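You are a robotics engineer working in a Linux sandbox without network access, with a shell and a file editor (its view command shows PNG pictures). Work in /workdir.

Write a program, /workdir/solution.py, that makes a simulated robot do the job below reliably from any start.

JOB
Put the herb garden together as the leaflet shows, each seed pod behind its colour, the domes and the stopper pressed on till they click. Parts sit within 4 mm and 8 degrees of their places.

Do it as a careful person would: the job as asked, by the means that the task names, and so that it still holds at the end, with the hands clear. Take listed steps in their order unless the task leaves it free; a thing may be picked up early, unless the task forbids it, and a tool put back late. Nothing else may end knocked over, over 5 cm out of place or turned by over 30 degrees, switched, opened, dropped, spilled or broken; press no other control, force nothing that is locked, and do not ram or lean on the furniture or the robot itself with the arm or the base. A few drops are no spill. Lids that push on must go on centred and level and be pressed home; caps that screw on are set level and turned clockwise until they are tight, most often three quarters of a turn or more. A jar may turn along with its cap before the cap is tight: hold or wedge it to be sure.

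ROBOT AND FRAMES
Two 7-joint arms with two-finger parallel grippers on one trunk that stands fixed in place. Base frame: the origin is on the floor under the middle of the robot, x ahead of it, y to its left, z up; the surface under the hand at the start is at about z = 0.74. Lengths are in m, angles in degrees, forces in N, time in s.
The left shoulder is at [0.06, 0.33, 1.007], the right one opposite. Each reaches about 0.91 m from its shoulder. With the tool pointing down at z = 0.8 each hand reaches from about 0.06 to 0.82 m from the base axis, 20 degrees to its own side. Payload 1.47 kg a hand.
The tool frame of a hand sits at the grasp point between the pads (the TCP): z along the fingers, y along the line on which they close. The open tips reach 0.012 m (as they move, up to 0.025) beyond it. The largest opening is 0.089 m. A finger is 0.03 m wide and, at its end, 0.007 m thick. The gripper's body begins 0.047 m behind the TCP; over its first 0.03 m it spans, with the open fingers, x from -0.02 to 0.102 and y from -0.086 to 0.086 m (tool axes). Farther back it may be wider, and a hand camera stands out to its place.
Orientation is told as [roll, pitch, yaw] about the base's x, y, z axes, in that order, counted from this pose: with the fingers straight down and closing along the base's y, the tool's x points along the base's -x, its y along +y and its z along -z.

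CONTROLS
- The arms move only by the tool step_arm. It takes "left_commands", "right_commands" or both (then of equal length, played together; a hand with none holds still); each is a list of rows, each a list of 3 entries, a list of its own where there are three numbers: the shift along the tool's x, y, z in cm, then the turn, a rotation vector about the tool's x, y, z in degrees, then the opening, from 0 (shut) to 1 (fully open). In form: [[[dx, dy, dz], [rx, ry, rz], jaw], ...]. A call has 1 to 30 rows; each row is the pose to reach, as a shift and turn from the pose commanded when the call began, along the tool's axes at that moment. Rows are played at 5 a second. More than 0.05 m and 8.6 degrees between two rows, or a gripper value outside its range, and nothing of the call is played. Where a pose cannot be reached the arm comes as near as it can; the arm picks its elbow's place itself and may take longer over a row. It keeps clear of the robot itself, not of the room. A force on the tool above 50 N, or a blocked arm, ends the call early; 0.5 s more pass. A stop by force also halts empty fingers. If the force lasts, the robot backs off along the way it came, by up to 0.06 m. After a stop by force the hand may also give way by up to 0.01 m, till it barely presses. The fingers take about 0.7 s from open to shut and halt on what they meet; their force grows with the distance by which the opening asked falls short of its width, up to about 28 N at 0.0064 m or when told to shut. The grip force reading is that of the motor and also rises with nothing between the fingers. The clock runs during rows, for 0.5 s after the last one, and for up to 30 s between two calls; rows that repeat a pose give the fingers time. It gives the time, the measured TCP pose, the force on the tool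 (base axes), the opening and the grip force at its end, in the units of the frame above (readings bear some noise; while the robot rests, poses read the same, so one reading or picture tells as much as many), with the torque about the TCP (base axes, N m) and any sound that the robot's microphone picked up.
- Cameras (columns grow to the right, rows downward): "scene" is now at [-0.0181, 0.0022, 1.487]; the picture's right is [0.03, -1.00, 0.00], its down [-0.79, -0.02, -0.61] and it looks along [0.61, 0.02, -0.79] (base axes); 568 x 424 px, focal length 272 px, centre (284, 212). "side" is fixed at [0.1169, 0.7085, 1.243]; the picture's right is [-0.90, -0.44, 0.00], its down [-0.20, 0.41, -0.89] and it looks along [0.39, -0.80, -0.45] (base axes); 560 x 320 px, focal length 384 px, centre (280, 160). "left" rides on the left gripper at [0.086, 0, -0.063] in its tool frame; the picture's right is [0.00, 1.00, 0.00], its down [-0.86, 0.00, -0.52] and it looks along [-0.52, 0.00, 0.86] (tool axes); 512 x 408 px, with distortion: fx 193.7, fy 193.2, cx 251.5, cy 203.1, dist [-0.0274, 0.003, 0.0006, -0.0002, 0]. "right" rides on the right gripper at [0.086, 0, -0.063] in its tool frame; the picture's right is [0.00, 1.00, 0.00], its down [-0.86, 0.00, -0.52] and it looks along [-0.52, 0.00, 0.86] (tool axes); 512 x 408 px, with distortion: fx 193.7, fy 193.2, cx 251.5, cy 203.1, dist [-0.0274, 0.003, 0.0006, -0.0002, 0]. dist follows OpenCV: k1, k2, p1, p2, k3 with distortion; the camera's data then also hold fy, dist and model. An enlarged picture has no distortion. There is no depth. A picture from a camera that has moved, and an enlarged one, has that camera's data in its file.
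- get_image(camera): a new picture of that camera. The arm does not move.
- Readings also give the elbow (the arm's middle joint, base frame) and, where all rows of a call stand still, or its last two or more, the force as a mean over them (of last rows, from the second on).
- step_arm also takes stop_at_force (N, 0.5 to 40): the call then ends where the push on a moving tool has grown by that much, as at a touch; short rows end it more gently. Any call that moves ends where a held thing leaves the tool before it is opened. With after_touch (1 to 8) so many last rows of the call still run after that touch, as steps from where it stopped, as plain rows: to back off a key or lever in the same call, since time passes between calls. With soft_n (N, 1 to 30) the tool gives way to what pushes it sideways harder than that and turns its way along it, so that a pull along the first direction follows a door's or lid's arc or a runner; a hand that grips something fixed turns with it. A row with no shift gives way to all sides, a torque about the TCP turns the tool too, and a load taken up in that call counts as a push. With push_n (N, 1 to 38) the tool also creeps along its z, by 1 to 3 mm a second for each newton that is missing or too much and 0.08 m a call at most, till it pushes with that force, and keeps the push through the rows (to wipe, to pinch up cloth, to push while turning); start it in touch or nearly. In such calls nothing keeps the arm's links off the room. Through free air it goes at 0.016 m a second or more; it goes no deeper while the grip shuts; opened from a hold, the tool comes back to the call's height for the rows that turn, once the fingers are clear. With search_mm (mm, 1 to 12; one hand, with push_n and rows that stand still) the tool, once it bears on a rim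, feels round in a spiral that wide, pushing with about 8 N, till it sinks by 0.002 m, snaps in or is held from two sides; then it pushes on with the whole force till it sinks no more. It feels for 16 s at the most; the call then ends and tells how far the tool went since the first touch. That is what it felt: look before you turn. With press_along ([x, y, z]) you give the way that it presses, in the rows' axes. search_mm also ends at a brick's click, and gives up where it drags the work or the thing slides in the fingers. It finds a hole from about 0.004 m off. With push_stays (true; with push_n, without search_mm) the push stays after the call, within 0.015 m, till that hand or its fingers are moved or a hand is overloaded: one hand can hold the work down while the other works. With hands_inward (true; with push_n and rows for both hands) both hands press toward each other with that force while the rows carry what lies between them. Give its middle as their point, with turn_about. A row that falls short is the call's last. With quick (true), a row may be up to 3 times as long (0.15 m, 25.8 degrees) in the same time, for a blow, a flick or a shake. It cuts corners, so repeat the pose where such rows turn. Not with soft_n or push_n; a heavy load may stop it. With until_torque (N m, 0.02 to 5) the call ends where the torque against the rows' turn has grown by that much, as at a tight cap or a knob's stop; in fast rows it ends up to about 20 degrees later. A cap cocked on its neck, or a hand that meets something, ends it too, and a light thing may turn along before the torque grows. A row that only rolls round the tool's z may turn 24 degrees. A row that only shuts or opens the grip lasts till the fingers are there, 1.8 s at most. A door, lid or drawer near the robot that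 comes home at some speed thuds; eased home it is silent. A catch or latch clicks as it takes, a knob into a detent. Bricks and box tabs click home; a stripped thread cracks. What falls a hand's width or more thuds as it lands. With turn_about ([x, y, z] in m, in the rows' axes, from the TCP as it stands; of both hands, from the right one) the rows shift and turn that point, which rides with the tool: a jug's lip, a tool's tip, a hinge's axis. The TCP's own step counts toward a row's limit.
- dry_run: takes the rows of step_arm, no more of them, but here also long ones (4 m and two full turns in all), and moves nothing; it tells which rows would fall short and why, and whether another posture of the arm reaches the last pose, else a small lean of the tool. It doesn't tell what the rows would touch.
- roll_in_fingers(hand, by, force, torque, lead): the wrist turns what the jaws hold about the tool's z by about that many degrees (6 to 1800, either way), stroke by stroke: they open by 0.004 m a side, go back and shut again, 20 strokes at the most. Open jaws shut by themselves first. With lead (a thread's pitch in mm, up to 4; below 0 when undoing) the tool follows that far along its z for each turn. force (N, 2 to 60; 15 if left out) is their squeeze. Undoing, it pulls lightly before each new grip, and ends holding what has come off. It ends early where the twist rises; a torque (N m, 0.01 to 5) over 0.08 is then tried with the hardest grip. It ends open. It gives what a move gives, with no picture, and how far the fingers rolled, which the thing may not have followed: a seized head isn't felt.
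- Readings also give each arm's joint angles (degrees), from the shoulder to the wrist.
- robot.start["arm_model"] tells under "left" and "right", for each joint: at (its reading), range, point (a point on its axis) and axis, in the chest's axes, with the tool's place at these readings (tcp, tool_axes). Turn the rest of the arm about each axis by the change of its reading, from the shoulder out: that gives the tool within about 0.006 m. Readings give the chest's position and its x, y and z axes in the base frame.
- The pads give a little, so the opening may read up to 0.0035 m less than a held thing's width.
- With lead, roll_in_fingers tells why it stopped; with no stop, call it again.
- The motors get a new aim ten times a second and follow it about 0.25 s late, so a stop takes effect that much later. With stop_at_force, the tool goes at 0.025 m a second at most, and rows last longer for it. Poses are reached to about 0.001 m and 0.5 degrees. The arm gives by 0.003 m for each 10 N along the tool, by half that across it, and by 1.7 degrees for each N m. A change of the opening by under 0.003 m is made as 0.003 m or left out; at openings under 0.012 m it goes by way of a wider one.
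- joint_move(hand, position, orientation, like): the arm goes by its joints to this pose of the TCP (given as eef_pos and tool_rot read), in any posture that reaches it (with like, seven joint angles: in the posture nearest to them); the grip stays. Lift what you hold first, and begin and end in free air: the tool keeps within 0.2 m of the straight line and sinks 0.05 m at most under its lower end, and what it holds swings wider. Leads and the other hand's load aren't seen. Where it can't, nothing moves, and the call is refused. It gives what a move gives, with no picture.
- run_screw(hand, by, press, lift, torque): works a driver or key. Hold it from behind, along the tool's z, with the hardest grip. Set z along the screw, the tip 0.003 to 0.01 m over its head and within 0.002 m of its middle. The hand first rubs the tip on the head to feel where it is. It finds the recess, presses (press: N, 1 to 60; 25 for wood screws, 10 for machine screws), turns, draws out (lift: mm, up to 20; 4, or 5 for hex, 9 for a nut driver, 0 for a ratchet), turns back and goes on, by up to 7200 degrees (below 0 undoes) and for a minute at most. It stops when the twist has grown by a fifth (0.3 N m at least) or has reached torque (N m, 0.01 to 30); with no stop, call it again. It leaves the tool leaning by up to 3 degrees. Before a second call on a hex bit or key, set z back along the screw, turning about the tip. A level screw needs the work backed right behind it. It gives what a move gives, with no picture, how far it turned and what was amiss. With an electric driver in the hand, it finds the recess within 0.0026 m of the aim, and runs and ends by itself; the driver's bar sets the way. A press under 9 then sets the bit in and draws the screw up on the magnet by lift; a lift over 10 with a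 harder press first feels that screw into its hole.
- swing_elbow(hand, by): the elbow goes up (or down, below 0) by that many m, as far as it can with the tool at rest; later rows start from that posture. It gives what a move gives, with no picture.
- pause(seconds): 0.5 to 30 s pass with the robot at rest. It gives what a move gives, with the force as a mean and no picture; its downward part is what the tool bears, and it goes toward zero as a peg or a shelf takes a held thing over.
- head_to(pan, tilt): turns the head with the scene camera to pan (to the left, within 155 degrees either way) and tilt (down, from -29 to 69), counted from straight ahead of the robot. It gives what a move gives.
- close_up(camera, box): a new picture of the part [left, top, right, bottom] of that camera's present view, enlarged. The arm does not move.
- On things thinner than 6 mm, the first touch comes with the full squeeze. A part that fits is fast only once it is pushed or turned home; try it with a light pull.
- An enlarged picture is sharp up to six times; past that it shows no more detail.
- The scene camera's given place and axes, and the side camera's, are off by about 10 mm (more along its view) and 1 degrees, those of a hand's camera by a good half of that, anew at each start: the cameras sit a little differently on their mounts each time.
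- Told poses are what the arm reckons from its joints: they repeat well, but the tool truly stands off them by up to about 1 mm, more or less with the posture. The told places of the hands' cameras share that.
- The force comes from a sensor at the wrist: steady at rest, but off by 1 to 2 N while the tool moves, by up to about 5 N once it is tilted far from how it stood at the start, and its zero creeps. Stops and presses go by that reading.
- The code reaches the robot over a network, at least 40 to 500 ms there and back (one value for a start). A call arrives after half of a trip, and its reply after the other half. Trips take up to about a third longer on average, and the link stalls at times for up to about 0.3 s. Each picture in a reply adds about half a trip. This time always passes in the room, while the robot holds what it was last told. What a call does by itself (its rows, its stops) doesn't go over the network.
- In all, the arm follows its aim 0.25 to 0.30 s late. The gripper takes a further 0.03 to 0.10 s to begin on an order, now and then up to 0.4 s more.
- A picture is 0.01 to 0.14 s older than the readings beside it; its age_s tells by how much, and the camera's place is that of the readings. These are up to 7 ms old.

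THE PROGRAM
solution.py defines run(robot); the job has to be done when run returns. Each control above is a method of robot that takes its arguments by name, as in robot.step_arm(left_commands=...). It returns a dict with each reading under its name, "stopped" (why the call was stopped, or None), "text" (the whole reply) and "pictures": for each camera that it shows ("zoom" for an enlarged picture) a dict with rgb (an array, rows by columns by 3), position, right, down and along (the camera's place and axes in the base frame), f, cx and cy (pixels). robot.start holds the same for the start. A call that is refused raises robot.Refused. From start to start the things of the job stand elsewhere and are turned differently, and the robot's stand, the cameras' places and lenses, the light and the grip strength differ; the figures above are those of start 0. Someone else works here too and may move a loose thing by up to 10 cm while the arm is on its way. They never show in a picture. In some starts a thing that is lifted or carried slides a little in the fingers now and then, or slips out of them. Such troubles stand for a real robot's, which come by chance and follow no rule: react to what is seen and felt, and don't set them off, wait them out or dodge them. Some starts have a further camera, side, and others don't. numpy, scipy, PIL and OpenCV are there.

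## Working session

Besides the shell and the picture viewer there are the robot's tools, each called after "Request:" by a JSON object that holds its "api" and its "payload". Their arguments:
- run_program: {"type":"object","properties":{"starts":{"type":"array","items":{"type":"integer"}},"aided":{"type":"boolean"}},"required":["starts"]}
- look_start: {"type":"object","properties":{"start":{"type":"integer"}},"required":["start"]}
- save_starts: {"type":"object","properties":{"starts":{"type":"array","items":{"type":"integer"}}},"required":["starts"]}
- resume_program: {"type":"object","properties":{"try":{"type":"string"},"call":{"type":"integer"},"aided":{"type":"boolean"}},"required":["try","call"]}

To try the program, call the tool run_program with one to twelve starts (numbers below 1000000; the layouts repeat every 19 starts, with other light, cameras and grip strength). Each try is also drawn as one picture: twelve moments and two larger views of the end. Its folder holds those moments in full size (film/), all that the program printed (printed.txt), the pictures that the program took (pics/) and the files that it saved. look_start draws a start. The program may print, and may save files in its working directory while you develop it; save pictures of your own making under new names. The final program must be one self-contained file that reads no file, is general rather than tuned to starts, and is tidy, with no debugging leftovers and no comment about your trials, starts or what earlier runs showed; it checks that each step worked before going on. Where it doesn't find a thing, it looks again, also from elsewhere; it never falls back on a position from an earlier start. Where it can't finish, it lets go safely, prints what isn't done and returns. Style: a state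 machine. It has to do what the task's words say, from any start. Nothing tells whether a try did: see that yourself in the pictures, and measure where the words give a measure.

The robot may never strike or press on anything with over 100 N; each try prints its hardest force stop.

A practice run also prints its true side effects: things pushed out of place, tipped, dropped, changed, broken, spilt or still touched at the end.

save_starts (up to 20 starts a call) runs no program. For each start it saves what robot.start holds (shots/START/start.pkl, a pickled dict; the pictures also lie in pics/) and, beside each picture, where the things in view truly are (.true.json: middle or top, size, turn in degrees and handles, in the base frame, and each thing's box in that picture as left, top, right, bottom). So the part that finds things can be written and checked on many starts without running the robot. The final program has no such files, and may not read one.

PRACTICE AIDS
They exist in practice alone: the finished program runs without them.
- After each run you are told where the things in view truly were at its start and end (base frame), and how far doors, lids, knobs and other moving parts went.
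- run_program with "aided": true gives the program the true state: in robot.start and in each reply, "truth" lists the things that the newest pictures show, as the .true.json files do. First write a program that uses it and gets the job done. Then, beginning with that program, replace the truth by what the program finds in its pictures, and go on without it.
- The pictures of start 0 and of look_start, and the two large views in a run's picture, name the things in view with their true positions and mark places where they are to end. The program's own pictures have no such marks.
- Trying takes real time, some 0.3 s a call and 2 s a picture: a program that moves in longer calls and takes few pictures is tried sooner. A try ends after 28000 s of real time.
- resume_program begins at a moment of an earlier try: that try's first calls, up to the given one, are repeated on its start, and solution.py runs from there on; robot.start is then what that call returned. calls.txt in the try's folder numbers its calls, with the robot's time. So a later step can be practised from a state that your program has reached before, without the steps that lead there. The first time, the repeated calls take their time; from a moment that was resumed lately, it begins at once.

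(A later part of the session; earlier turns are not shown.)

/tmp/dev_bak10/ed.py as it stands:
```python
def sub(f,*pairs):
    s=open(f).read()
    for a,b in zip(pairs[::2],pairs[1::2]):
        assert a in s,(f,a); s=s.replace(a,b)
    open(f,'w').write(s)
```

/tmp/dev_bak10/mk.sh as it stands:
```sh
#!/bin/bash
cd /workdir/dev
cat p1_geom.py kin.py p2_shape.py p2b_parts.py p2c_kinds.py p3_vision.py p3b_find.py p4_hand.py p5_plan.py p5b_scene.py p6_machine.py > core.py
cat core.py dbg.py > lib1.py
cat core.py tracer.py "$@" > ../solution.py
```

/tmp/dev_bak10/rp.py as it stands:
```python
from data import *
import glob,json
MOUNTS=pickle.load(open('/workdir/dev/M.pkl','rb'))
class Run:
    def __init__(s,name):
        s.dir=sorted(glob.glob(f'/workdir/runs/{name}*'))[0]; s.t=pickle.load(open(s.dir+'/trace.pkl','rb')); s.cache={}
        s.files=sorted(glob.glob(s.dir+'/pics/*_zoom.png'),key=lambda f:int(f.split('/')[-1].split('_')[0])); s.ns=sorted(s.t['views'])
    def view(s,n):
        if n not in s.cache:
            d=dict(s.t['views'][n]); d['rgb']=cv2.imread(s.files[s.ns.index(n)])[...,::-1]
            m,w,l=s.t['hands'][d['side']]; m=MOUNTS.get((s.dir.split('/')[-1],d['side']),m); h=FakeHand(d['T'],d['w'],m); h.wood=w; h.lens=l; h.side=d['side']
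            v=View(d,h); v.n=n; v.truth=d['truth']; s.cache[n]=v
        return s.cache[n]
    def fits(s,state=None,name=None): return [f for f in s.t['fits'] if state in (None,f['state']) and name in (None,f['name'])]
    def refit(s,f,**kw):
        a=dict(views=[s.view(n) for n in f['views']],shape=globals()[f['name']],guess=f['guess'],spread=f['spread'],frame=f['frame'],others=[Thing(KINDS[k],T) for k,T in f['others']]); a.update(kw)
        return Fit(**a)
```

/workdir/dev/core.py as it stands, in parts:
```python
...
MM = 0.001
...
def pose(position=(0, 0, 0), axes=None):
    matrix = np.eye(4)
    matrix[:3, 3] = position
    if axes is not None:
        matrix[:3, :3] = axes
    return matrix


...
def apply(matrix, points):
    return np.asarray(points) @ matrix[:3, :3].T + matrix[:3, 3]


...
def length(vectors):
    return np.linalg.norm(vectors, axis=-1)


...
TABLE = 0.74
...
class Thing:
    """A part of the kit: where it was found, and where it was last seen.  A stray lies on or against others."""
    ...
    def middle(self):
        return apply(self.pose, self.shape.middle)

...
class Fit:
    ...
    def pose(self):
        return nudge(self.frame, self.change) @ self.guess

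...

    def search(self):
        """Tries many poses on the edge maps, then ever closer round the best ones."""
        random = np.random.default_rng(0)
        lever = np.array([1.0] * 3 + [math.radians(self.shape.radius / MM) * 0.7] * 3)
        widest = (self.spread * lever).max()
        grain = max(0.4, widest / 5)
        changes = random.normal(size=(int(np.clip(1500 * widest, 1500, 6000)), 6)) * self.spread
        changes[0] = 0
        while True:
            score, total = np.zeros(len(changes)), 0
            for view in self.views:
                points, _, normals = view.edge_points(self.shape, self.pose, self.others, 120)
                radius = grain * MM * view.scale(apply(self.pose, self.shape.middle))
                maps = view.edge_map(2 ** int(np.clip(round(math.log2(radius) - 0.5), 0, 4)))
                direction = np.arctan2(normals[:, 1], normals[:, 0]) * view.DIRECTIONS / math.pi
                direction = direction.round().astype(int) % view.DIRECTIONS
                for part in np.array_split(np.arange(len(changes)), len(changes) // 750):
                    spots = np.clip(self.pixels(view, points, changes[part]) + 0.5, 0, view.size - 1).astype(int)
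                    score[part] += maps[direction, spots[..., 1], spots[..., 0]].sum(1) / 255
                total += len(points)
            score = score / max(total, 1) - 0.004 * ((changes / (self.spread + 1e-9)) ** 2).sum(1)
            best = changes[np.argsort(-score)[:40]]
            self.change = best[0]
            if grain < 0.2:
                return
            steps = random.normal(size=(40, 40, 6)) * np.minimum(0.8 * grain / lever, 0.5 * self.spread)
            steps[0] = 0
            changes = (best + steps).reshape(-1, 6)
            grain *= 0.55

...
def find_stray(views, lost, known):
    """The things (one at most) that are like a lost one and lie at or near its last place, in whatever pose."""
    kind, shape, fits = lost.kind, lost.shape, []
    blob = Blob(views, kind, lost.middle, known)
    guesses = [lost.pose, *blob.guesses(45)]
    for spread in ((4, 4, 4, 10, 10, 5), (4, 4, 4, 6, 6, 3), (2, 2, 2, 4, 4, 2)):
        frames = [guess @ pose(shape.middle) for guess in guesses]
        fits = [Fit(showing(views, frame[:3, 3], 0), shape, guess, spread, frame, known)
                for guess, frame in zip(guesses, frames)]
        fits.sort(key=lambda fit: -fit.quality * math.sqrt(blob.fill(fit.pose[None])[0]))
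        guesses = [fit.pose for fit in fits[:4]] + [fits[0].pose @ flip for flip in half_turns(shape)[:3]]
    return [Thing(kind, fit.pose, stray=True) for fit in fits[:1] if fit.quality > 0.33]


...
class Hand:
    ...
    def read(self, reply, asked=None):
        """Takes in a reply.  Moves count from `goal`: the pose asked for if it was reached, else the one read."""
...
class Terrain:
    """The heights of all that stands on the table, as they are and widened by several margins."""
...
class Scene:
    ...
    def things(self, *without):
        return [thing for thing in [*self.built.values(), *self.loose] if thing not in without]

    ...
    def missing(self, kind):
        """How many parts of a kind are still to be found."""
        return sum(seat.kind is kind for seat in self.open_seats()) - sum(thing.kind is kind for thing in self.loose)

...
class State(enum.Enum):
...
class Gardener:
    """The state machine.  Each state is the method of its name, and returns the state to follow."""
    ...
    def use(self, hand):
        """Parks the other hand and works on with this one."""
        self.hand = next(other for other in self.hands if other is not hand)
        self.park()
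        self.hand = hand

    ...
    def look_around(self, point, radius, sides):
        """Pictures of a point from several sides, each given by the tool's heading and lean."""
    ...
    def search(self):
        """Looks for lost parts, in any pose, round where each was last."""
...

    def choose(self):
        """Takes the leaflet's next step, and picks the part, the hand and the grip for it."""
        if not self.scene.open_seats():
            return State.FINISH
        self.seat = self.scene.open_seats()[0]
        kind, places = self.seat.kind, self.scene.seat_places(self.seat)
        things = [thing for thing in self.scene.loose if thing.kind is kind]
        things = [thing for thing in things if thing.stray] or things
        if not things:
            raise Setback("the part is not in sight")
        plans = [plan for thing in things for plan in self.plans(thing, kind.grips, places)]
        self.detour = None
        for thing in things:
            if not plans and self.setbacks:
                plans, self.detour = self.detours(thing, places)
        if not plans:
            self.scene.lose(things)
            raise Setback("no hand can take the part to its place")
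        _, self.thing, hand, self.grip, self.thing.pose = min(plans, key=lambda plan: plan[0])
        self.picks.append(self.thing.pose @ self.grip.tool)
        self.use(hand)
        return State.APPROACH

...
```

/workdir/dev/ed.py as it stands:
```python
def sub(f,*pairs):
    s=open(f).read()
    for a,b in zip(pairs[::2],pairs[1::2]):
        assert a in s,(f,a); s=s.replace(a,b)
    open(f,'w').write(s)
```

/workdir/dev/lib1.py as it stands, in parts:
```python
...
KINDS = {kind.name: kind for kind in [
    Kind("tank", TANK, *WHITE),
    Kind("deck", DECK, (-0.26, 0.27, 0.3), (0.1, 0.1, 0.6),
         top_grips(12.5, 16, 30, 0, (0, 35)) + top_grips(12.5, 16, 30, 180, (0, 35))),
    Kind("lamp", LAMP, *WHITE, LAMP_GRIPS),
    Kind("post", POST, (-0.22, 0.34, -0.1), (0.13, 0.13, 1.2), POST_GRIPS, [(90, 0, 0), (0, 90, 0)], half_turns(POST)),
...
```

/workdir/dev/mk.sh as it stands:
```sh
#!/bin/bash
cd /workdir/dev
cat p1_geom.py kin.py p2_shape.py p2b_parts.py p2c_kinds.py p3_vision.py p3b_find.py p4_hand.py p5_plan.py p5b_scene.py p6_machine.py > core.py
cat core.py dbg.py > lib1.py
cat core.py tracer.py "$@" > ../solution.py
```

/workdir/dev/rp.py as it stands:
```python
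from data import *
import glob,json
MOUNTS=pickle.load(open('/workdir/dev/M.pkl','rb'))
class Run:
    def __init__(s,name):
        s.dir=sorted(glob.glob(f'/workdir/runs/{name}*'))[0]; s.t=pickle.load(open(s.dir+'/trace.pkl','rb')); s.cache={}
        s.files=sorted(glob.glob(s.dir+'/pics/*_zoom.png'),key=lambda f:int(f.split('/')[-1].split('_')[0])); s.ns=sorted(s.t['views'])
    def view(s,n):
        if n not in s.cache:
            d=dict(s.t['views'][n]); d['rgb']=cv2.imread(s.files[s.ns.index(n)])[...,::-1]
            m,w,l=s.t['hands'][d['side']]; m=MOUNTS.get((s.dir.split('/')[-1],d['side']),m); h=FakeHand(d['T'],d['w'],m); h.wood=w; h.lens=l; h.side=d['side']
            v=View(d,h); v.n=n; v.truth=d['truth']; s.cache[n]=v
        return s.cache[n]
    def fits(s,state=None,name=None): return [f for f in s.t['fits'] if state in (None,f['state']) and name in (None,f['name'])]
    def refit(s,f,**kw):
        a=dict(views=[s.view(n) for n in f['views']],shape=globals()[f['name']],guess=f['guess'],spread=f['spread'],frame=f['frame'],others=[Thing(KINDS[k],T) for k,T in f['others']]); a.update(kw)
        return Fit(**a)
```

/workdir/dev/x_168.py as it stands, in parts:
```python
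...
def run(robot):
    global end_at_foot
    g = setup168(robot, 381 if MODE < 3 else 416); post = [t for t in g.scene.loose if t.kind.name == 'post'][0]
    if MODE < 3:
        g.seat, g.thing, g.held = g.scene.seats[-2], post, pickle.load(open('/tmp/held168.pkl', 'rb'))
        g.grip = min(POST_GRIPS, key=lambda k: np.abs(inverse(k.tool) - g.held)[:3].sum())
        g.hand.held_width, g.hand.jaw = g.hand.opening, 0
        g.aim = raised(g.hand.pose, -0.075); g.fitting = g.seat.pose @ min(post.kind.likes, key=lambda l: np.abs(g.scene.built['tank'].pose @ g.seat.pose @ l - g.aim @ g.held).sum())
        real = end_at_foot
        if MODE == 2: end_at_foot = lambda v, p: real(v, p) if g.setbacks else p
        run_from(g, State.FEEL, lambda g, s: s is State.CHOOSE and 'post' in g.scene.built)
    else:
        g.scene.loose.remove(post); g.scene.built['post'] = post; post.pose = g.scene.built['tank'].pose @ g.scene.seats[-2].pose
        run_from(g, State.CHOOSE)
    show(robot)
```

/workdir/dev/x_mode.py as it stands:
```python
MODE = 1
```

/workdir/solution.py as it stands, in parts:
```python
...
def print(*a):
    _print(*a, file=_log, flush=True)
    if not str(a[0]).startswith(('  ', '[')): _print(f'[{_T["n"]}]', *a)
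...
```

Request:
{"api": "resume_program", "payload": {"try": "054_start168", "call": 381, "aided": true}}

```text
start 168: the program ran to its end; ended at 692 s after 20 calls; force stops 0; side effects: none; picture: runs/060_start168/film.png
truly, at the start (base frame, m): herb garden tank middle [0.531, 0.058, 0.775], turned -174.0 degrees; filter cartridge middle [0.635, 0.401, 0.77], turned -88.0 degrees; grow deck middle [0.529, 0.264, 0.76], turned 2.0 degrees; net basket middle [0.409, 0.393, 0.766], turned -88.0 degrees; basil seed pod middle [0.385, -0.299, 0.772], turned -92.0 degrees; net basket middle [0.485, 0.396, 0.766], turned -88.0 degrees; chive seed pod middle [0.389, -0.174, 0.772], turned -92.0 degrees; net basket middle [0.561, 0.398, 0.766], turned -88.0 degrees; thyme seed pod middle [0.387, -0.236, 0.772], turned -92.0 degrees; lamp post middle [0.504, -0.386, 0.752], turned -92.0 degrees; grow lamp middle [0.537, -0.295, 0.761], turned 178.0 degrees; sprouting dome middle [0.633, -0.18, 0.761], turned -92.0 degrees; sprouting dome middle [0.556, -0.177, 0.761], turned -92.0 degrees; sprouting dome middle [0.466, -0.174, 0.761], turned -92.0 degrees; filler stopper middle [0.454, -0.33, 0.755], turned -92.0 degrees; brown parts tray middle [0.507, -0.274, 0.747], turned -92.0 degrees
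truly, at the end (base frame, m): herb garden tank middle [0.539, 0.056, 0.775], turned -175.0 degrees; filter cartridge middle [0.577, 0.051, 0.773], turned -82.0 degrees; grow deck middle [0.537, 0.069, 0.818], turned -175.0 degrees; net basket middle [0.461, 0.073, 0.804], turned -131.0 degrees; basil seed pod middle [0.61, 0.085, 0.814], turned -103.0 degrees; net basket middle [0.61, 0.086, 0.804], turned -176.0 degrees; chive seed pod middle [0.536, 0.078, 0.814], turned -73.0 degrees; net basket middle [0.536, 0.079, 0.804], turned -130.0 degrees; thyme seed pod middle [0.461, 0.072, 0.814], turned -57.0 degrees; lamp post middle [0.544, -0.003, 0.865], turned -175.0 degrees; grow lamp middle [0.537, -0.295, 0.761], turned 178.0 degrees; sprouting dome middle [0.536, 0.079, 0.834], turned -56.0 degrees; sprouting dome middle [0.461, 0.073, 0.834], turned -71.0 degrees; sprouting dome middle [0.61, 0.086, 0.834], turned -71.0 degrees; filler stopper middle [0.428, 0.029, 0.817], turned -117.0 degrees; brown parts tray middle [0.507, -0.274, 0.747], turned -92.0 degrees
```

```bash
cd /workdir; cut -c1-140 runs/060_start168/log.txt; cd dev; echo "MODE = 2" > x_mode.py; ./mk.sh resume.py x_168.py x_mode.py
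```

```text
    382 feel     POST    q0.47 n109 d[ 0.    0.85  0.97  0.01  0.   -0.02]
    382 feel     POST    q0.78 n101 d[ 0.    0.57 -1.11 -0.    5.62  0.14]
    382 feel     TANK    q0.85 n80 d[0.29 0.68 0.   0.   0.   0.09]
    384 feel     lower True -> 14.3 F[ 0.2 -0.4  0.5]
    387 align    POST    q0.67 n110 d[ 0.    0.39 -0.25 -0.11  0.   -0.02]
    387 align    POST    q0.68 n110 d[ 0.    0.61  1.22 -0.39 -0.82 -0.4 ]
    387 align    TANK    q0.67 n170 d[0.25 0.67 0.   0.   0.   0.12]
    390 align    POST    q0.79 n118 d[-0.   -0.92 -0.01  0.05  0.    0.02]
    390 align    POST    q0.91 n112 d[ 0.   -0.82  3.43  0.23 -1.89  0.11]
    390 align    TANK    q0.68 n290 d[0.1  0.59 0.   0.   0.   0.05]
    392 align    POST    q0.79 n117 d[ 0.   -0.23 -0.29 -0.02  0.    0.  ]
    392 align    POST    q0.91 n112 d[ 0.    0.04  3.72  0.14 -2.21  0.12]
    392 align    TANK    q0.72 n409 d[0.08 0.61 0.   0.   0.   0.04]
    394 align    POST    q0.81 n117 d[ 0.   -0.    0.18  0.02  0.   -0.01]
    394 align    POST    q0.86 n116 d[ 0.    0.67  1.98  0.06 -0.97  0.14]
    394 align    TANK    q0.73 n526 d[0.05 0.64 0.   0.   0.   0.03]
    396 insert   lower True -> 6.6 F[-0.2 -0.7  1.3]
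    399 check    POST    q0.72 n107 d[ 0.38 -0.57  1.36 -0.28  0.13  0.02]
    399 check    POST    q0.75 n109 d[-0.07  0.24  1.45  1.79  0.65 -0.04]
[('herb garden tank', [0.539, 0.056, 0.775], 0), ('lamp post', [0.544, -0.003, 0.865], 0), ('grow lamp', [0.537, -0.295, 0.761], 0)]
```

Request:
{"api": "resume_program", "payload": {"try": "054_start168", "call": 381, "aided": true}}

```text
start 168: the program ran to its end; ended at 720 s after 40 calls; force stops 0; side effects: none; picture: runs/061_start168/film.png
truly, at the start (base frame, m): herb garden tank middle [0.531, 0.058, 0.775], turned -174.0 degrees; filter cartridge middle [0.635, 0.401, 0.77], turned -88.0 degrees; grow deck middle [0.529, 0.264, 0.76], turned 2.0 degrees; net basket middle [0.409, 0.393, 0.766], turned -88.0 degrees; basil seed pod middle [0.385, -0.299, 0.772], turned -92.0 degrees; net basket middle [0.485, 0.396, 0.766], turned -88.0 degrees; chive seed pod middle [0.389, -0.174, 0.772], turned -92.0 degrees; net basket middle [0.561, 0.398, 0.766], turned -88.0 degrees; thyme seed pod middle [0.387, -0.236, 0.772], turned -92.0 degrees; lamp post middle [0.504, -0.386, 0.752], turned -92.0 degrees; grow lamp middle [0.537, -0.295, 0.761], turned 178.0 degrees; sprouting dome middle [0.633, -0.18, 0.761], turned -92.0 degrees; sprouting dome middle [0.556, -0.177, 0.761], turned -92.0 degrees; sprouting dome middle [0.466, -0.174, 0.761], turned -92.0 degrees; filler stopper middle [0.454, -0.33, 0.755], turned -92.0 degrees; brown parts tray middle [0.507, -0.274, 0.747], turned -92.0 degrees
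truly, at the end (base frame, m): herb garden tank middle [0.538, 0.056, 0.775], turned -175.0 degrees; grow deck middle [0.536, 0.07, 0.818], turned -175.0 degrees; net basket middle [0.46, 0.073, 0.804], turned -131.0 degrees; basil seed pod middle [0.61, 0.086, 0.814], turned -103.0 degrees; net basket middle [0.61, 0.086, 0.804], turned -176.0 degrees; chive seed pod middle [0.535, 0.078, 0.814], turned -73.0 degrees; net basket middle [0.535, 0.079, 0.804], turned -130.0 degrees; thyme seed pod middle [0.461, 0.073, 0.814], turned -58.0 degrees; lamp post middle [0.543, -0.003, 0.865], turned -175.0 degrees; grow lamp middle [0.537, -0.295, 0.761], turned 178.0 degrees; sprouting dome middle [0.535, 0.079, 0.834], turned -56.0 degrees; sprouting dome middle [0.46, 0.073, 0.834], turned -71.0 degrees; sprouting dome middle [0.61, 0.086, 0.834], turned -72.0 degrees; filler stopper middle [0.428, 0.03, 0.817], turned -117.0 degrees; brown parts tray middle [0.507, -0.274, 0.747], turned -92.0 degrees; herb garden leaflet middle [0.865, -0.1, 0.873], turned -71.0 degrees
[400] post: the part does not go in
```

```bash
cd /workdir; cut -c1-140 runs/061_start168/log.txt | grep -v TANK; cd dev; python3 - <<'E'
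from ed import sub
sub('x_168.py','''        real = end_at_foot
''','''        real = end_at_foot; KINDS['post'].slips = {1.0: KINDS['post'].slips[1.0]}
''')
E
echo "MODE = 1" > x_mode.py; ./mk.sh resume.py x_168.py x_mode.py
```

```text
    382 feel     POST    q0.61 n98 d[ 0.    0.18  0.95 -0.12  0.   -0.01]
    382 feel     POST    q0.78 n101 d[ 0.    0.54 -1.46  0.06  5.9   0.42]
    384 feel     lower True -> 18.6 F[ 0.  -0.6  0.9]
    387 align    POST    q0.61 n107 d[ 0.    0.84  7.26 -0.14  0.   -0.01]
    387 align    POST    q0.74 n109 d[ 0.    0.54  1.16  0.12  3.49 -0.08]
    390 align    POST    q0.83 n108 d[ 0.   -0.36  0.28  0.02  0.    0.01]
    390 align    POST    q0.91 n108 d[ 0.   -0.83 -0.73  0.3   0.63 -0.16]
    392 align    POST    q0.86 n109 d[ 0.   -0.13 -0.02  0.04  0.    0.01]
    392 align    POST    q0.90 n111 d[ 0.   -0.53 -1.03  0.28  0.63 -0.05]
    394 align    POST    q0.86 n109 d[ 0.    0.13  0.01  0.06  0.   -0.  ]
    394 align    POST    q0.91 n111 d[ 0.   -0.26 -0.92  0.29  0.58 -0.16]
    396 insert   lower True -> 50.7 F[ 0.1 -0.5  1.5]
    398 insert   press 5 idle[ 0.  -1.1  2.3] moved[ 0.8 -0.4 -0.1] F[ 0.7 -0.4  2.9]
    400 insert   lift True dF[ 0.   0.7 -2.5]
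post: the part does not go in
[400 693s cpu3] recover
    call 403 place heading -85 lean -53 [ 15.  14.   1. 110.  62.  63.  66.]
    404 feel     POST    q0.67 n100 d[-0.   -0.09 -0.07 -0.06  0.    0.01]
    404 feel     POST    q0.73 n108 d[ 0.    0.07 -2.5  -0.12  1.47  0.45]
    406 feel     lower True -> 19.3 F[ 0.  -0.6  0.9]
    409 align    POST    q0.73 n108 d[ 0.    0.08 -0.09 -0.    0.    0.01]
    409 align    POST    q0.75 n109 d[ 0.    0.34  1.62 -0.23 -0.95  0.21]
    412 align    POST    q0.78 n115 d[-0.   -0.6   0.24  0.12  0.    0.04]
    412 align    POST    q0.89 n123 d[ 0.   -0.69 -1.72  0.36 -2.23 -0.63]
    414 align    POST    q0.78 n116 d[ 0.    0.57 -0.25  0.11  0.    0.01]
    414 align    POST    q0.87 n113 d[ 0.   -0.4   3.37  0.41 -2.02  0.09]
    416 insert   lower True -> 6.3 F[ 0.1 -0.5  0.9]
    419 check    POST    q0.75 n107 d[-0.67 -0.44  1.64 -0.13  0.17 -0.04]
    419 check    POST    q0.75 n107 d[-0.58 -1.31  1.74 -0.56  0.12 -0.23]
[('herb garden tank', [0.538, 0.056, 0.775], 0), ('lamp post', [0.543, -0.003, 0.865], 0), ('grow lamp', [0.537, -0.295, 0.761], 0)]
```

Request:
{"api": "resume_program", "payload": {"try": "054_start168", "call": 381, "aided": true}}

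```text
start 168: the program ran to its end; ended at 694 s after 21 calls; force stops 0; side effects: none; picture: runs/062_start168/film.png
truly, at the start (base frame, m): herb garden tank middle [0.531, 0.058, 0.775], turned -174.0 degrees; filter cartridge middle [0.635, 0.401, 0.77], turned -88.0 degrees; grow deck middle [0.529, 0.264, 0.76], turned 2.0 degrees; net basket middle [0.409, 0.393, 0.766], turned -88.0 degrees; basil seed pod middle [0.385, -0.299, 0.772], turned -92.0 degrees; net basket middle [0.485, 0.396, 0.766], turned -88.0 degrees; chive seed pod middle [0.389, -0.174, 0.772], turned -92.0 degrees; net basket middle [0.561, 0.398, 0.766], turned -88.0 degrees; thyme seed pod middle [0.387, -0.236, 0.772], turned -92.0 degrees; lamp post middle [0.504, -0.386, 0.752], turned -92.0 degrees; grow lamp middle [0.537, -0.295, 0.761], turned 178.0 degrees; sprouting dome middle [0.633, -0.18, 0.761], turned -92.0 degrees; sprouting dome middle [0.556, -0.177, 0.761], turned -92.0 degrees; sprouting dome middle [0.466, -0.174, 0.761], turned -92.0 degrees; filler stopper middle [0.454, -0.33, 0.755], turned -92.0 degrees; brown parts tray middle [0.507, -0.274, 0.747], turned -92.0 degrees
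truly, at the end (base frame, m): herb garden tank middle [0.539, 0.056, 0.775], turned -175.0 degrees; grow deck middle [0.537, 0.069, 0.818], turned -175.0 degrees; net basket middle [0.461, 0.073, 0.804], turned -131.0 degrees; basil seed pod middle [0.61, 0.085, 0.814], turned -103.0 degrees; net basket middle [0.61, 0.086, 0.804], turned -176.0 degrees; chive seed pod middle [0.536, 0.078, 0.814], turned -73.0 degrees; net basket middle [0.536, 0.079, 0.804], turned -130.0 degrees; thyme seed pod middle [0.461, 0.072, 0.814], turned -57.0 degrees; lamp post middle [0.544, -0.003, 0.865], turned -175.0 degrees; grow lamp middle [0.537, -0.295, 0.761], turned 178.0 degrees; sprouting dome middle [0.536, 0.079, 0.834], turned -56.0 degrees; sprouting dome middle [0.461, 0.073, 0.834], turned -71.0 degrees; sprouting dome middle [0.61, 0.086, 0.834], turned -71.0 degrees; filler stopper middle [0.428, 0.029, 0.817], turned -117.0 degrees; brown parts tray middle [0.507, -0.274, 0.747], turned -92.0 degrees; herb garden leaflet middle [0.865, -0.1, 0.873], turned -71.0 degrees
```

```bash
cd /workdir; cut -c1-140 runs/062_start168/log.txt | grep -v TANK; cd dev; echo "MODE = 3" > x_mode.py; ./mk.sh resume.py x_168.py x_mode.py
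```

```text
    382 feel     POST    q0.61 n98 d[ 0.    0.18  0.95 -0.12  0.   -0.01]
    382 feel     POST    q0.65 n92 d[ 0.    0.   -0.27  0.    0.    0.  ]
    384 feel     lower True -> 25.7 F[ 0.3 -0.5  0.7]
    387 feel     POST    q0.76 n114 d[ 0.    0.34 -0.36  0.21  0.   -0.  ]
    389 feel     lower True -> 10.6 F[ 0.2 -0.8  0.6]
    392 align    POST    q0.73 n107 d[ 0.   -0.04 -0.01 -0.08  0.    0.  ]
    395 align    POST    q0.70 n115 d[ 0.   -0.03  0.37  0.04  0.    0.04]
    397 insert   lower True -> 7.0 F[-0.2 -0.5  0.8]
    400 check    POST    q0.74 n106 d[-0.38 -0.34  1.3   0.37  0.37 -0.03]
    400 check    POST    q0.74 n107 d[-0.46  0.07  1.42  0.37  0.39 -0.2 ]
[('herb garden tank', [0.539, 0.056, 0.775], 0), ('lamp post', [0.544, -0.003, 0.865], 0), ('grow lamp', [0.537, -0.295, 0.761], 0)]
```

Request:
{"api": "resume_program", "payload": {"try": "054_start168", "call": 416, "aided": true}}

```text
start 168: the program ran to its end; ended at 1920 s after 522 calls; force stops 0; side effects: none; picture: runs/063_start168/film.png
truly, at the start (base frame, m): herb garden tank middle [0.531, 0.058, 0.775], turned -174.0 degrees; filter cartridge middle [0.635, 0.401, 0.77], turned -88.0 degrees; grow deck middle [0.529, 0.264, 0.76], turned 2.0 degrees; net basket middle [0.409, 0.393, 0.766], turned -88.0 degrees; basil seed pod middle [0.385, -0.299, 0.772], turned -92.0 degrees; net basket middle [0.485, 0.396, 0.766], turned -88.0 degrees; chive seed pod middle [0.389, -0.174, 0.772], turned -92.0 degrees; net basket middle [0.561, 0.398, 0.766], turned -88.0 degrees; thyme seed pod middle [0.387, -0.236, 0.772], turned -92.0 degrees; lamp post middle [0.504, -0.386, 0.752], turned -92.0 degrees; grow lamp middle [0.537,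 -0.295, 0.761], turned 178.0 degrees; sprouting dome middle [0.633, -0.18, 0.761], turned -92.0 degrees; sprouting dome middle [0.556, -0.177, 0.761], turned -92.0 degrees; sprouting dome middle [0.466, -0.174, 0.761], turned -92.0 degrees; filler stopper middle [0.454, -0.33, 0.755], turned -92.0 degrees; brown parts tray middle [0.507, -0.274, 0.747], turned -92.0 degrees
truly, at the end (base frame, m): herb garden tank middle [0.532, 0.112, 0.775], turned -177.0 degrees; grow deck middle [0.532, 0.127, 0.818], turned -177.0 degrees; net basket middle [0.456, 0.132, 0.804], turned -133.0 degrees; basil seed pod middle [0.605, 0.14, 0.814], turned -104.0 degrees; net basket middle [0.605, 0.141, 0.804], turned -177.0 degrees; chive seed pod middle [0.531, 0.135, 0.814], turned -75.0 degrees; net basket middle [0.531, 0.136, 0.804], turned -132.0 degrees; thyme seed pod middle [0.456, 0.131, 0.814], turned -59.0 degrees; lamp post middle [0.54, -0.043, 0.784], turned -177.0 degrees; grow lamp middle [0.536, -0.295, 0.761], turned 178.0 degrees; sprouting dome middle [0.531, 0.136, 0.834], turned -58.0 degrees; sprouting dome middle [0.456, 0.132, 0.834], turned -73.0 degrees; sprouting dome middle [0.605, 0.141, 0.834], turned -73.0 degrees; filler stopper middle [0.422, 0.089, 0.817], turned -118.0 degrees; brown parts tray middle [0.526, 0.326, 0.747], turned -87.0 degrees; brown parts tray middle [0.507, -0.274, 0.747], turned -92.0 degrees
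[429] lamp: the post is not where it was
[433] lamp: the post is not where it was
[474] post: no hand can take the part to its place
[514] post: no hand can take the part to its place
[552] post: no hand can take the part to its place
[590] post: no hand can take the part to its place
[628] post: no hand can take the part to its place
[666] post: no hand can take the part to its place
[704] post: no hand can take the part to its place
[742] post: no hand can take the part to its place
[780] post: no hand can take the part to its place
[818] post: no hand can take the part to its place
[856] post: no hand can take the part to its place
[894] post: no hand can take the part to its place
[932] post: no hand can take the part to its place
[932] Not done: post, lamp
```

```bash
cd /workdir; cp dev/core.py solution.py; md5sum solution.py; sed -n 1,75p runs/063_start168/log.txt | cut -c1-130; ls runs/063_start168 | head -30 | tr '\n' ' '
cd dev; cat > e66.py <<'E'
from rp import *
R=Run('063_start168')
for k,s in sorted(R.t['scenes'].items())[:5]:
    print(k,list(s['built'])[-2:],[(a,apply(T,KINDS[a].shape.middle).round(3),T[:3,2].round(2),T[:3,0].round(2)) for a,T in s['loose']])
v=R.t['views'][max(R.t['views'])]
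for n in sorted(R.t['views'])[:30]:
    t=[x for x in R.t['views'][n]['truth'] if x['name']=='lamp post']
    if t: last=t[0]
print(last)
E
python3 e66.py
```

```text
392bf84e81820eacec1b6589cfc8a9a2  solution.py
[416 726s cpu1] choose
  == lamp right at [ 536.39 -295.49  762.54] heading -2 lean 0
    419 approach LAMP    q0.92 n176 d[ 1.58 -0.15 -1.17  0.    0.    0.16]
    419 approach LAMP    q0.93 n177 d[ 1.72 -0.11 -1.05 -0.23  0.27  0.28]
    419 approach LAMP    q0.33 n176 d[ 1.98 -0.19 -0.23  0.    0.    0.54]
    421 grasp    lower False -> 0.3 F[ 0.1 -0.8  0.3]
    422 grasp    LAMP    q0.89 n154 d[ 0.26  0.21 -0.06 -0.    0.   -0.16]
    422 grasp    LAMP    q0.89 n155 d[ 0.27  0.24 -0.04 -0.1  -0.03 -0.16]
    422 grasp    LAMP    q0.34 n150 d[ 0.25  0.29 -0.14 -0.    0.   -0.3 ]
    425 grasp    lift True dF[-0.1  0.  -1.1]
    call 425 width 26.8
    call 428 place heading 5 lean 0 [34. 22.  1. 77. -0. 81. 29.]
    429 align    LAMP    q0.91 n149 d[-0.56 -0.6  -0.02  0.03  0.03  0.08]
    429 align    LAMP    q0.91 n149 d[-0.56 -0.61 -0.06  0.06  0.13  0.14]
    429 align    LAMP    q0.91 n150 d[-0.49 -0.65  0.01  0.05  0.22  0.2 ]
    429 align    POST    q0.22 n76 d[ 1.34  7.6   0.    0.58 -0.08  0.07]
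lamp: the post is not where it was
[429 747s cpu3] recover
    call 432 place heading 5 lean 0 [33. 22.  1. 76. -0. 81. 29.]
    433 align    LAMP    q0.88 n153 d[ 0.    0.14 -0.34  0.04  0.06  0.06]
    433 align    LAMP    q0.89 n151 d[ 0.06  0.13 -0.35  0.05  0.2   0.13]
    433 align    LAMP    q0.89 n151 d[ 0.05  0.12 -0.37  0.06  0.25  0.16]
    433 align    POST    q0.19 n75 d[ 0.68  6.24 -0.    0.32 -0.03  0.06]
lamp: the post is not where it was
[433 752s cpu4] recover
[433 752s cpu4] put_aside
    437 put_aside lower True -> 7.1 F[-0.1 -0.6 -0.7]
[439 764s cpu4] survey
    465 survey   LAMP    q0.67 n346 d[-0.38 -0.09 -0.39  0.    0.    0.19]
    465 survey   DECK    q0.26 n811 d[2.09 0.1  0.   0.   0.   0.75]
    465 survey   DECK    q0.59 n1243 d[ 0.01 -0.2   0.    0.    0.   -0.02]
    465 survey   POST    q0.27 n227 d[-0.81  0.35 -0.1   0.    0.   -0.13]
    stock tank[532 113 775]t0 lamp[ 536 -295  763]t0 ['basil', 'chive', 'thyme']
[474 842s cpu42] choose
post: no hand can take the part to its place
[474 842s cpu47] recover
[476 864s cpu47] survey
    514 survey   LAMP    q0.64 n649 d[-0.05  0.05 -1.37  0.    0.    0.12]
    514 survey   DECK    q0.69 n1370 d[-0.04 -0.02  0.   -0.   -0.    0.08]
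    514 survey   DECK    q0.69 n1370 d[ 0.   -0.    0.    0.    0.    0.03]
    stock tank[532 113 775]t0 lamp[ 536 -295  763]t0 post[751 -26 752]t90 ['basil', 'chive', 'thyme']
[514 924s cpu83] choose
post: no hand can take the part to its place
[514 924s cpu88] recover
[514 924s cpu88] survey
    552 survey   LAMP    q0.66 n645 d[-0.11  0.06 -1.43  0.    0.    0.18]
    552 survey   DECK    q0.70 n1373 d[-0.2   0.08  0.    0.    0.    0.05]
    552 survey   DECK    q0.70 n1373 d[-0.   -0.    0.    0.    0.    0.03]
    stock tank[532 113 775]t0 lamp[ 536 -295  763]t0 post[751 -26 752]t90 ['basil', 'chive', 'thyme']
[552 1010s cpu126] choose
post: no hand can take the part to its place
[552 1010s cpu131] recover
[552 1010s cpu131] survey
    590 survey   LAMP    q0.64 n644 d[-0.09 -0.03 -1.31  0.    0.    0.15]
    590 survey   DECK    q0.71 n1369 d[-0.27  0.08  0.    0.    0.    0.06]
    590 survey   DECK    q0.71 n1369 d[-0.03 -0.01  0.    0.   -0.    0.04]
    stock tank[532 113 775]t0 lamp[ 536 -295  763]t0 post[751 -26 752]t90 ['basil', 'chive', 'thyme']
[590 1096s cpu170] choose
post: no hand can take the part to its place
[590 1096s cpu175] recover
[590 1096s cpu175] survey
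    628 survey   LAMP    q0.65 n647 d[-0.03  0.04 -1.46  0.    0.    0.17]
    628 survey   DECK    q0.68 n1370 d[-0.19 -0.01 -0.    0.    0.    0.08]
    628 survey   DECK    q0.68 n1370 d[ 0.01  0.02  0.   -0.    0.    0.05]
    stock tank[532 113 775]t0 lamp[ 536 -295  763]t0 post[752 -29 752]t90 ['basil', 'chive', 'thyme']
[628 1183s cpu212] choose
post: no hand can take the part to its place
[628 1183s cpu217] recover
[628 1183s cpu217] survey
    666 survey   LAMP    q0.65 n645 d[-0.12 -0.05 -1.47  0.    0.    0.24]
    666 survey   DECK    q0.68 n1369 d[-0.13  0.03  0.    0.    0.    0.09]
    666 survey   DECK    q0.68 n1369 d[-0.    0.01  0.    0.    0.    0.03]
    stock tank[532 113 775]t0 lamp[ 536 -295  763]t0 post[751 -26 752]t90 ['basil', 'chive', 'thyme']
[666 1274s cpu255] choose
post: no hand can take the part to its place
calls.txt f419_approach.jpg f422_grasp.jpg f429_align.jpg f433_align.jpg f465_survey.jpg f514_survey.jpg f552_survey.jpg f590_survey.jpg f628_survey.jpg f666_survey.jpg f704_survey.jpg f742_survey.jpg f780_survey.jpg f818_survey.jpg f856_survey.jpg f894_survey.jpg f932_survey.jpg film film.png log.txt pics printed.txt solution.py trace.pkl 416 ['stopper', 'post'] [('lamp', array([ 0.54, -0.29,  0.76]), array([0., 0., 1.]), array([-1.  ,  0.04,  0.  ]))]
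474 ['thyme dome', 'stopper'] [('lamp', array([ 0.54, -0.29,  0.76]), array([-0., -0.,  1.]), array([-1.  ,  0.04,  0.  ])), ('post', array([ 0.75, -0.03,  0.75]), array([ 0.32, -0.95, -0.  ]), array([0.95, 0.32, 0.01]))]
514 ['thyme dome', 'stopper'] [('lamp', array([ 0.54, -0.29,  0.76]), array([-0., -0.,  1.]), array([-1.  ,  0.04,  0.  ])), ('post', array([ 0.75, -0.03,  0.75]), array([-0.33,  0.94,  0.  ]), array([-0.94, -0.33,  0.  ]))]
552 ['thyme dome', 'stopper'] [('lamp', array([ 0.54, -0.29,  0.76]), array([-0., -0.,  1.]), array([-1.  ,  0.04,  0.  ])), ('post', array([ 0.75, -0.03,  0.75]), array([-0.33,  0.94,  0.  ]), array([-0.94, -0.33,  0.  ]))]
590 ['thyme dome', 'stopper'] [('lamp', array([ 0.54, -0.29,  0.76]), array([-0., -0.,  1.]), array([-1.  ,  0.04,  0.  ])), ('post', array([ 0.75, -0.03,  0.75]), array([-0.33,  0.94,  0.  ]), array([-0.94, -0.33,  0.  ]))]
{'name': 'lamp post', 'centre': [0.54, -0.043, 0.784], 'size': [0.024, 0.016, 0.19], 'yaw': -177.0, 'tilt': 113, 'foot_top_z': [0.739, 0.828]}
```

```bash
cd /workdir/dev; python3 - <<'E'
from ed import sub
sub('p3b_find.py','''    """The things (one at most) that are like a lost one and lie at or near its last place, in whatever pose."""
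    kind, shape, fits = lost.kind, lost.shape, []
''','''    """What is most like a lost thing at or near its last place, in whatever pose: the fit's quality and the thing."""
    kind, shape, fits = lost.kind, lost.shape, []
''','''    return [Thing(kind, fit.pose, stray=True) for fit in fits[:1] if fit.quality > 0.33]
''','''    return fits[0].quality, Thing(kind, fits[0].pose, stray=True)
''')
s=open('p6_machine.py').read(); a=s.index('    def search(self):'); b=s.index('    def choose(self):')
s=s[:a]+'''    def search(self):
        """Looks for lost parts, in any pose, round where each was last or seemed to be, and takes the best finds."""
        scene, finds = self.scene, []
        for thing in scene.lost:
            thing.stray = False
            if scene.missing(thing.kind):
                point = np.append(thing.middle[:2], TABLE + 0.06)
                self.use(min(self.hands, key=lambda hand: length(point - hand.arm.shoulder)))
                views = self.look_around(point, 0.14, ((-110, -15), (-20, 0), (10, 30), (80, -15), (165, -20)))
                finds += [find_stray(views, thing, scene.things())] if len(views) > 1 else []
        for quality, thing in sorted(finds, key=lambda find: -find[0]):
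            known = any(length(thing.middle - other.middle) < 0.015 for other in scene.loose)
            if quality > 0.33 and scene.missing(thing.kind) and not known:
                scene.fixtures[Terrain(0, [thing]).widened[-1] > TABLE + MM] = 0
                scene.loose.append(thing)
        return State.CHOOSE

'''+s[b:]
open('p6_machine.py','w').write(s)
E
grep -n "find_stray" tracer.py *.py | grep -v "^core\|^lib1\|^p[0-9]" | head; cat >> x_168.py <<'E'
_fs = find_stray
def find_stray(views, lost, known):
    q, t = _fs(views, lost, known); print('  stray', lost.kind.name, 'hint', lost.middle * 1000, 'q %.2f' % q, t.middle * 1000, t.pose[:3, 2], t.pose[:3, 0]); return q, t
Gardener.PATIENCE = 8
E
./mk.sh resume.py x_168.py x_mode.py; awk 'length>120' core.py | wc -l; sed -n '/^class Blob/,/^def find_stray/p' core.py
```

```text
tracer.py:51:    if any(sys._getframe(k).f_code.co_name in ('detect', 'find_stray', 'fit_mount') for k in (1, 2)) or not views: return
drops.py:25:_stray = find_stray
drops.py:26:def find_stray(views, lost, known):
t_stray.py:8:    r=find_stray(V,Thing(kind,s.get('pose',pose(s['near']-kind.shape.middle))),[Thing(KINDS[k],T) for k,T in s['known']])
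tracer.py:51:    if any(sys._getframe(k).f_code.co_name in ('detect', 'find_stray', 'fit_mount') for k in (1, 2)) or not views: return
0
class Blob:
    """The space near a point that views show in a kind's colour, leaving out known things of that colour."""

    CELL = 4 * MM

    def __init__(self, views, kind, near, known):
        self.kind, self.corner = kind, np.append(near[:2] - 0.18, TABLE)
        self.grid = self.corner + self.CELL * np.stack(np.indices((90, 90, 40)), -1)
        alike = [thing for thing in known if length((thing.kind.colour - kind.colour) / kind.tolerance) < 0.8]
        layers = [likeness(view, kind.colour, kind.tolerance) for view in views]
        shown = np.array([sample(view, np.where(covered(view, alike, 2), np.nan, layer)[..., None], self.grid)[..., 0]
                          for view, layer in zip(views, layers)])
        self.density = (np.nansum(shown, 0) / np.maximum(np.isfinite(shown).sum(0) + 0.3, 2.5)) ** 2

    def fill(self, poses, beside=False):
        """The mean density on the kind's shape, or just beside it, for each of many poses."""
        rest = self.kind.rests[0]
        points = apply(inverse(rest.pose), np.vstack(rest.beside) if beside else rest.inside)
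        cells = (spread_out(points, poses) - self.corner) / self.CELL
        return ndimage.map_coordinates(self.density, np.moveaxis(cells, -1, 0), order=1).mean(1)

    def guesses(self, count):
        """Poses in many attitudes in which the kind's shape fills the densest places well."""
        shape, turns, random = self.kind.shape, not self.kind.round, np.random.default_rng(0)
        attitudes = [turn((0, 0, 137.5 * index)) @ turn((0, math.degrees(math.acos(z)), 0)) @ turn((0, 0, spin))
                     for index, z in enumerate(np.linspace(1, -1, 30)) for spin in range(0, 360, 45 if turns else 360)]
        spread = np.repeat((min(40, shape.radius / MM), 60 * turns), 3)
        blur, rated = ndimage.gaussian_filter(self.density, shape.radius / self.CELL / 3, mode="constant"), []
        for _ in range(3):
            peak = self.grid[np.unravel_index(blur.argmax(), blur.shape)]
            blur[length(self.grid - peak) < 1.3 * shape.radius] = 0
            poses = np.array([pose(peak, axes) @ pose(-shape.middle) for axes in attitudes])
            for step in (0.3, 0.3, 0.2, 0.2, 0.1, 0.1, 0.05):
                changes = np.vstack([np.zeros(6), step * spread * random.normal(size=(39, 6))])
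                trials = (poses[:, None] @ nudge(pose(shape.middle), changes)).reshape(-1, 4, 4)
                scores = (self.fill(trials) - 0.7 * self.fill(trials, beside=True)).reshape(len(poses), -1)
                poses = trials[len(changes) * np.arange(len(poses)) + scores.argmax(1)]
            rated += zip(scores.max(1), poses)
        rated.sort(key=lambda entry: -entry[0])
        return [place for score, place in rated[:count] if score > max(0.05, 0.4 * rated[0][0])]


def find_stray(views, lost, known):
```

Request:
{"api": "resume_program", "payload": {"try": "054_start168", "call": 416, "aided": true}}

```text
start 168: the program ran to its end; ended at 1059 s after 158 calls; force stops 0; side effects: none; picture: runs/064_start168/film.png
truly, at the start (base frame, m): herb garden tank middle [0.531, 0.058, 0.775], turned -174.0 degrees; filter cartridge middle [0.635, 0.401, 0.77], turned -88.0 degrees; grow deck middle [0.529, 0.264, 0.76], turned 2.0 degrees; net basket middle [0.409, 0.393, 0.766], turned -88.0 degrees; basil seed pod middle [0.385, -0.299, 0.772], turned -92.0 degrees; net basket middle [0.485, 0.396, 0.766], turned -88.0 degrees; chive seed pod middle [0.389, -0.174, 0.772], turned -92.0 degrees; net basket middle [0.561, 0.398, 0.766], turned -88.0 degrees; thyme seed pod middle [0.387, -0.236, 0.772], turned -92.0 degrees; lamp post middle [0.504, -0.386, 0.752], turned -92.0 degrees; grow lamp middle [0.537, -0.295, 0.761], turned 178.0 degrees; sprouting dome middle [0.633, -0.18, 0.761], turned -92.0 degrees; sprouting dome middle [0.556, -0.177, 0.761], turned -92.0 degrees; sprouting dome middle [0.466, -0.174, 0.761], turned -92.0 degrees; filler stopper middle [0.454, -0.33, 0.755], turned -92.0 degrees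; brown parts tray middle [0.507, -0.274, 0.747], turned -92.0 degrees
truly, at the end (base frame, m): herb garden tank middle [0.532, 0.112, 0.775], turned -177.0 degrees; grow deck middle [0.531, 0.126, 0.818], turned -177.0 degrees; net basket middle [0.456, 0.132, 0.804], turned -133.0 degrees; basil seed pod middle [0.605, 0.14, 0.814], turned -104.0 degrees; net basket middle [0.605, 0.141, 0.804], turned -177.0 degrees; chive seed pod middle [0.531, 0.135, 0.814], turned -75.0 degrees; net basket middle [0.531, 0.136, 0.804], turned -132.0 degrees; thyme seed pod middle [0.456, 0.131, 0.814], turned -59.0 degrees; lamp post middle [0.535, 0.053, 0.865], turned -177.0 degrees; grow lamp middle [0.533, 0.1, 0.948], turned -177.0 degrees; sprouting dome middle [0.531, 0.136, 0.834], turned -58.0 degrees; sprouting dome middle [0.456, 0.132, 0.834], turned -73.0 degrees; sprouting dome middle [0.605, 0.141, 0.834], turned -73.0 degrees; filler stopper middle [0.421, 0.089, 0.817], turned -118.0 degrees; brown parts tray middle [0.526, 0.326, 0.747], turned -87.0 degrees; brown parts tray middle [0.507, -0.274, 0.747], turned -92.0 degrees
[432] lamp: the post is not where it was
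[436] lamp: the post is not where it was
[529] post: the part does not go in
[570] The herb garden is put together.
```

```bash
cd /workdir; cp dev/core.py solution.py; md5sum solution.py dev/core.py; cp solution.py /tmp/final_$(md5sum solution.py | cut -c1-7).py; grep -n "stray\|== \|lower\|press\|lift\|post:" runs/064_start168/log.txt | cut -c1-170; sed -n '/== post/,/does not go in/p' runs/064_start168/log.txt | grep "POST" | cut -c1-110; diff /tmp/final_f555110.py solution.py | grep -c '^[<>]'; python3 -m pyflakes solution.py 2>/dev/null | head
```

```text
3ea33aec867eb094fa73cb6a37bf980c  solution.py
3ea33aec867eb094fa73cb6a37bf980c  dev/core.py
2:  == lamp right at [ 536.39 -295.49  762.54] heading -2 lean 0
6:    421 grasp    lower False -> 0.2 F[ 0.1 -0.8  0.3]
10:    425 grasp    lift True dF[-0.2  0.1 -1.5]
31:    440 put_aside lower True -> 6.5 F[-0.2 -0.7 -0.1]
38:  stray post hint [535.39  53.92 865.  ] q 0.79 [539.59 -42.12 784.62] [-0.05  0.92  0.39] [-1.   -0.07  0.04]
39:  stray post hint [549.02 -38.1  752.  ] q 0.78 [540.43 -42.51 783.88] [ 0.05 -0.92 -0.39] [ 1.    0.07 -0.03]
41:  == post right at [539.59 -42.12 784.62] heading -86 lean 22
45:    505 grasp    lower False -> -0.1 F[ 0.2 -1.2  0.2]
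49:    509 grasp    lift True dF[-0.3  0.4 -0.3]
55:    515 feel     lower True -> 16.4 F[-0.3 -0.5  1. ]
65:    525 insert   lower True -> 44.5 F[-0.3 -0.3  0.8]
66:    527 insert   press 5 idle[-0.3 -0.1 -0.5] moved[-0.9  0.   0.2] F[-0.3 -0.4 -0.3]
67:    529 insert   lift True dF[ 0.2 -0.1  0.2]
68:post: the part does not go in
74:    535 feel     lower True -> 12.3 F[-0.2 -0.4  0.7]
81:    543 insert   lower True -> 24.3 F[-0.3 -0.3 -0.2]
82:    545 insert   press 5 idle[-0.1 -0.3 -0.1] moved[  0.1  -0.4 -11.2] F[-0.2 -1.2  1.6]
86:  == lamp right at [ 536.39 -295.49  762.54] heading -2 lean 0
90:    554 grasp    lower False -> -0.2 F[ 0.  -0.6  0.3]
94:    558 grasp    lift True dF[-0.1  0.2 -1.2]
105:    567 insert   lower True -> 6.3 F[ 0.2 -0.7  0.7]
    503 approach POST    q0.48 n142 d[-0.68  0.28  0.    0.    0.   -0.43]
    503 approach POST    q0.48 n142 d[-0.68  0.28  0.    0.    0.   -0.43]
    503 approach POST    q0.52 n139 d[1.49 3.02 0.   0.   0.   0.01]
    506 grasp    POST    q0.62 n123 d[-1.11 -0.8   0.    0.    0.    0.28]
    506 grasp    POST    q0.62 n123 d[-1.11 -0.8   0.    0.    0.    0.28]
    506 grasp    POST    q0.53 n118 d[2.76 2.36 0.   0.   0.   0.35]
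    513 feel     POST    q0.68 n114 d[ 0.    0.67  1.56 -0.01  0.   -0.03]
    513 feel     POST    q0.73 n114 d[ 0.    0.73 -1.12 -0.    1.29 -0.73]
    518 align    POST    q0.63 n115 d[ 0.    0.25 -0.47 -0.02  0.   -0.02]
    518 align    POST    q0.65 n113 d[ 0.    0.28  1.43 -0.16 -0.91 -0.71]
    521 align    POST    q0.78 n141 d[ 0.   -0.96 -5.6  -0.11  0.    0.  ]
    521 align    POST    q0.91 n135 d[ 0.   -0.9   1.03  0.19 -3.06 -0.27]
    523 align    POST    q0.79 n129 d[ 0.   -0.13 -0.09  0.05  0.   -0.05]
    523 align    POST    q0.88 n134 d[ 0.    0.25  1.73  0.18 -2.87  0.39]
63
```

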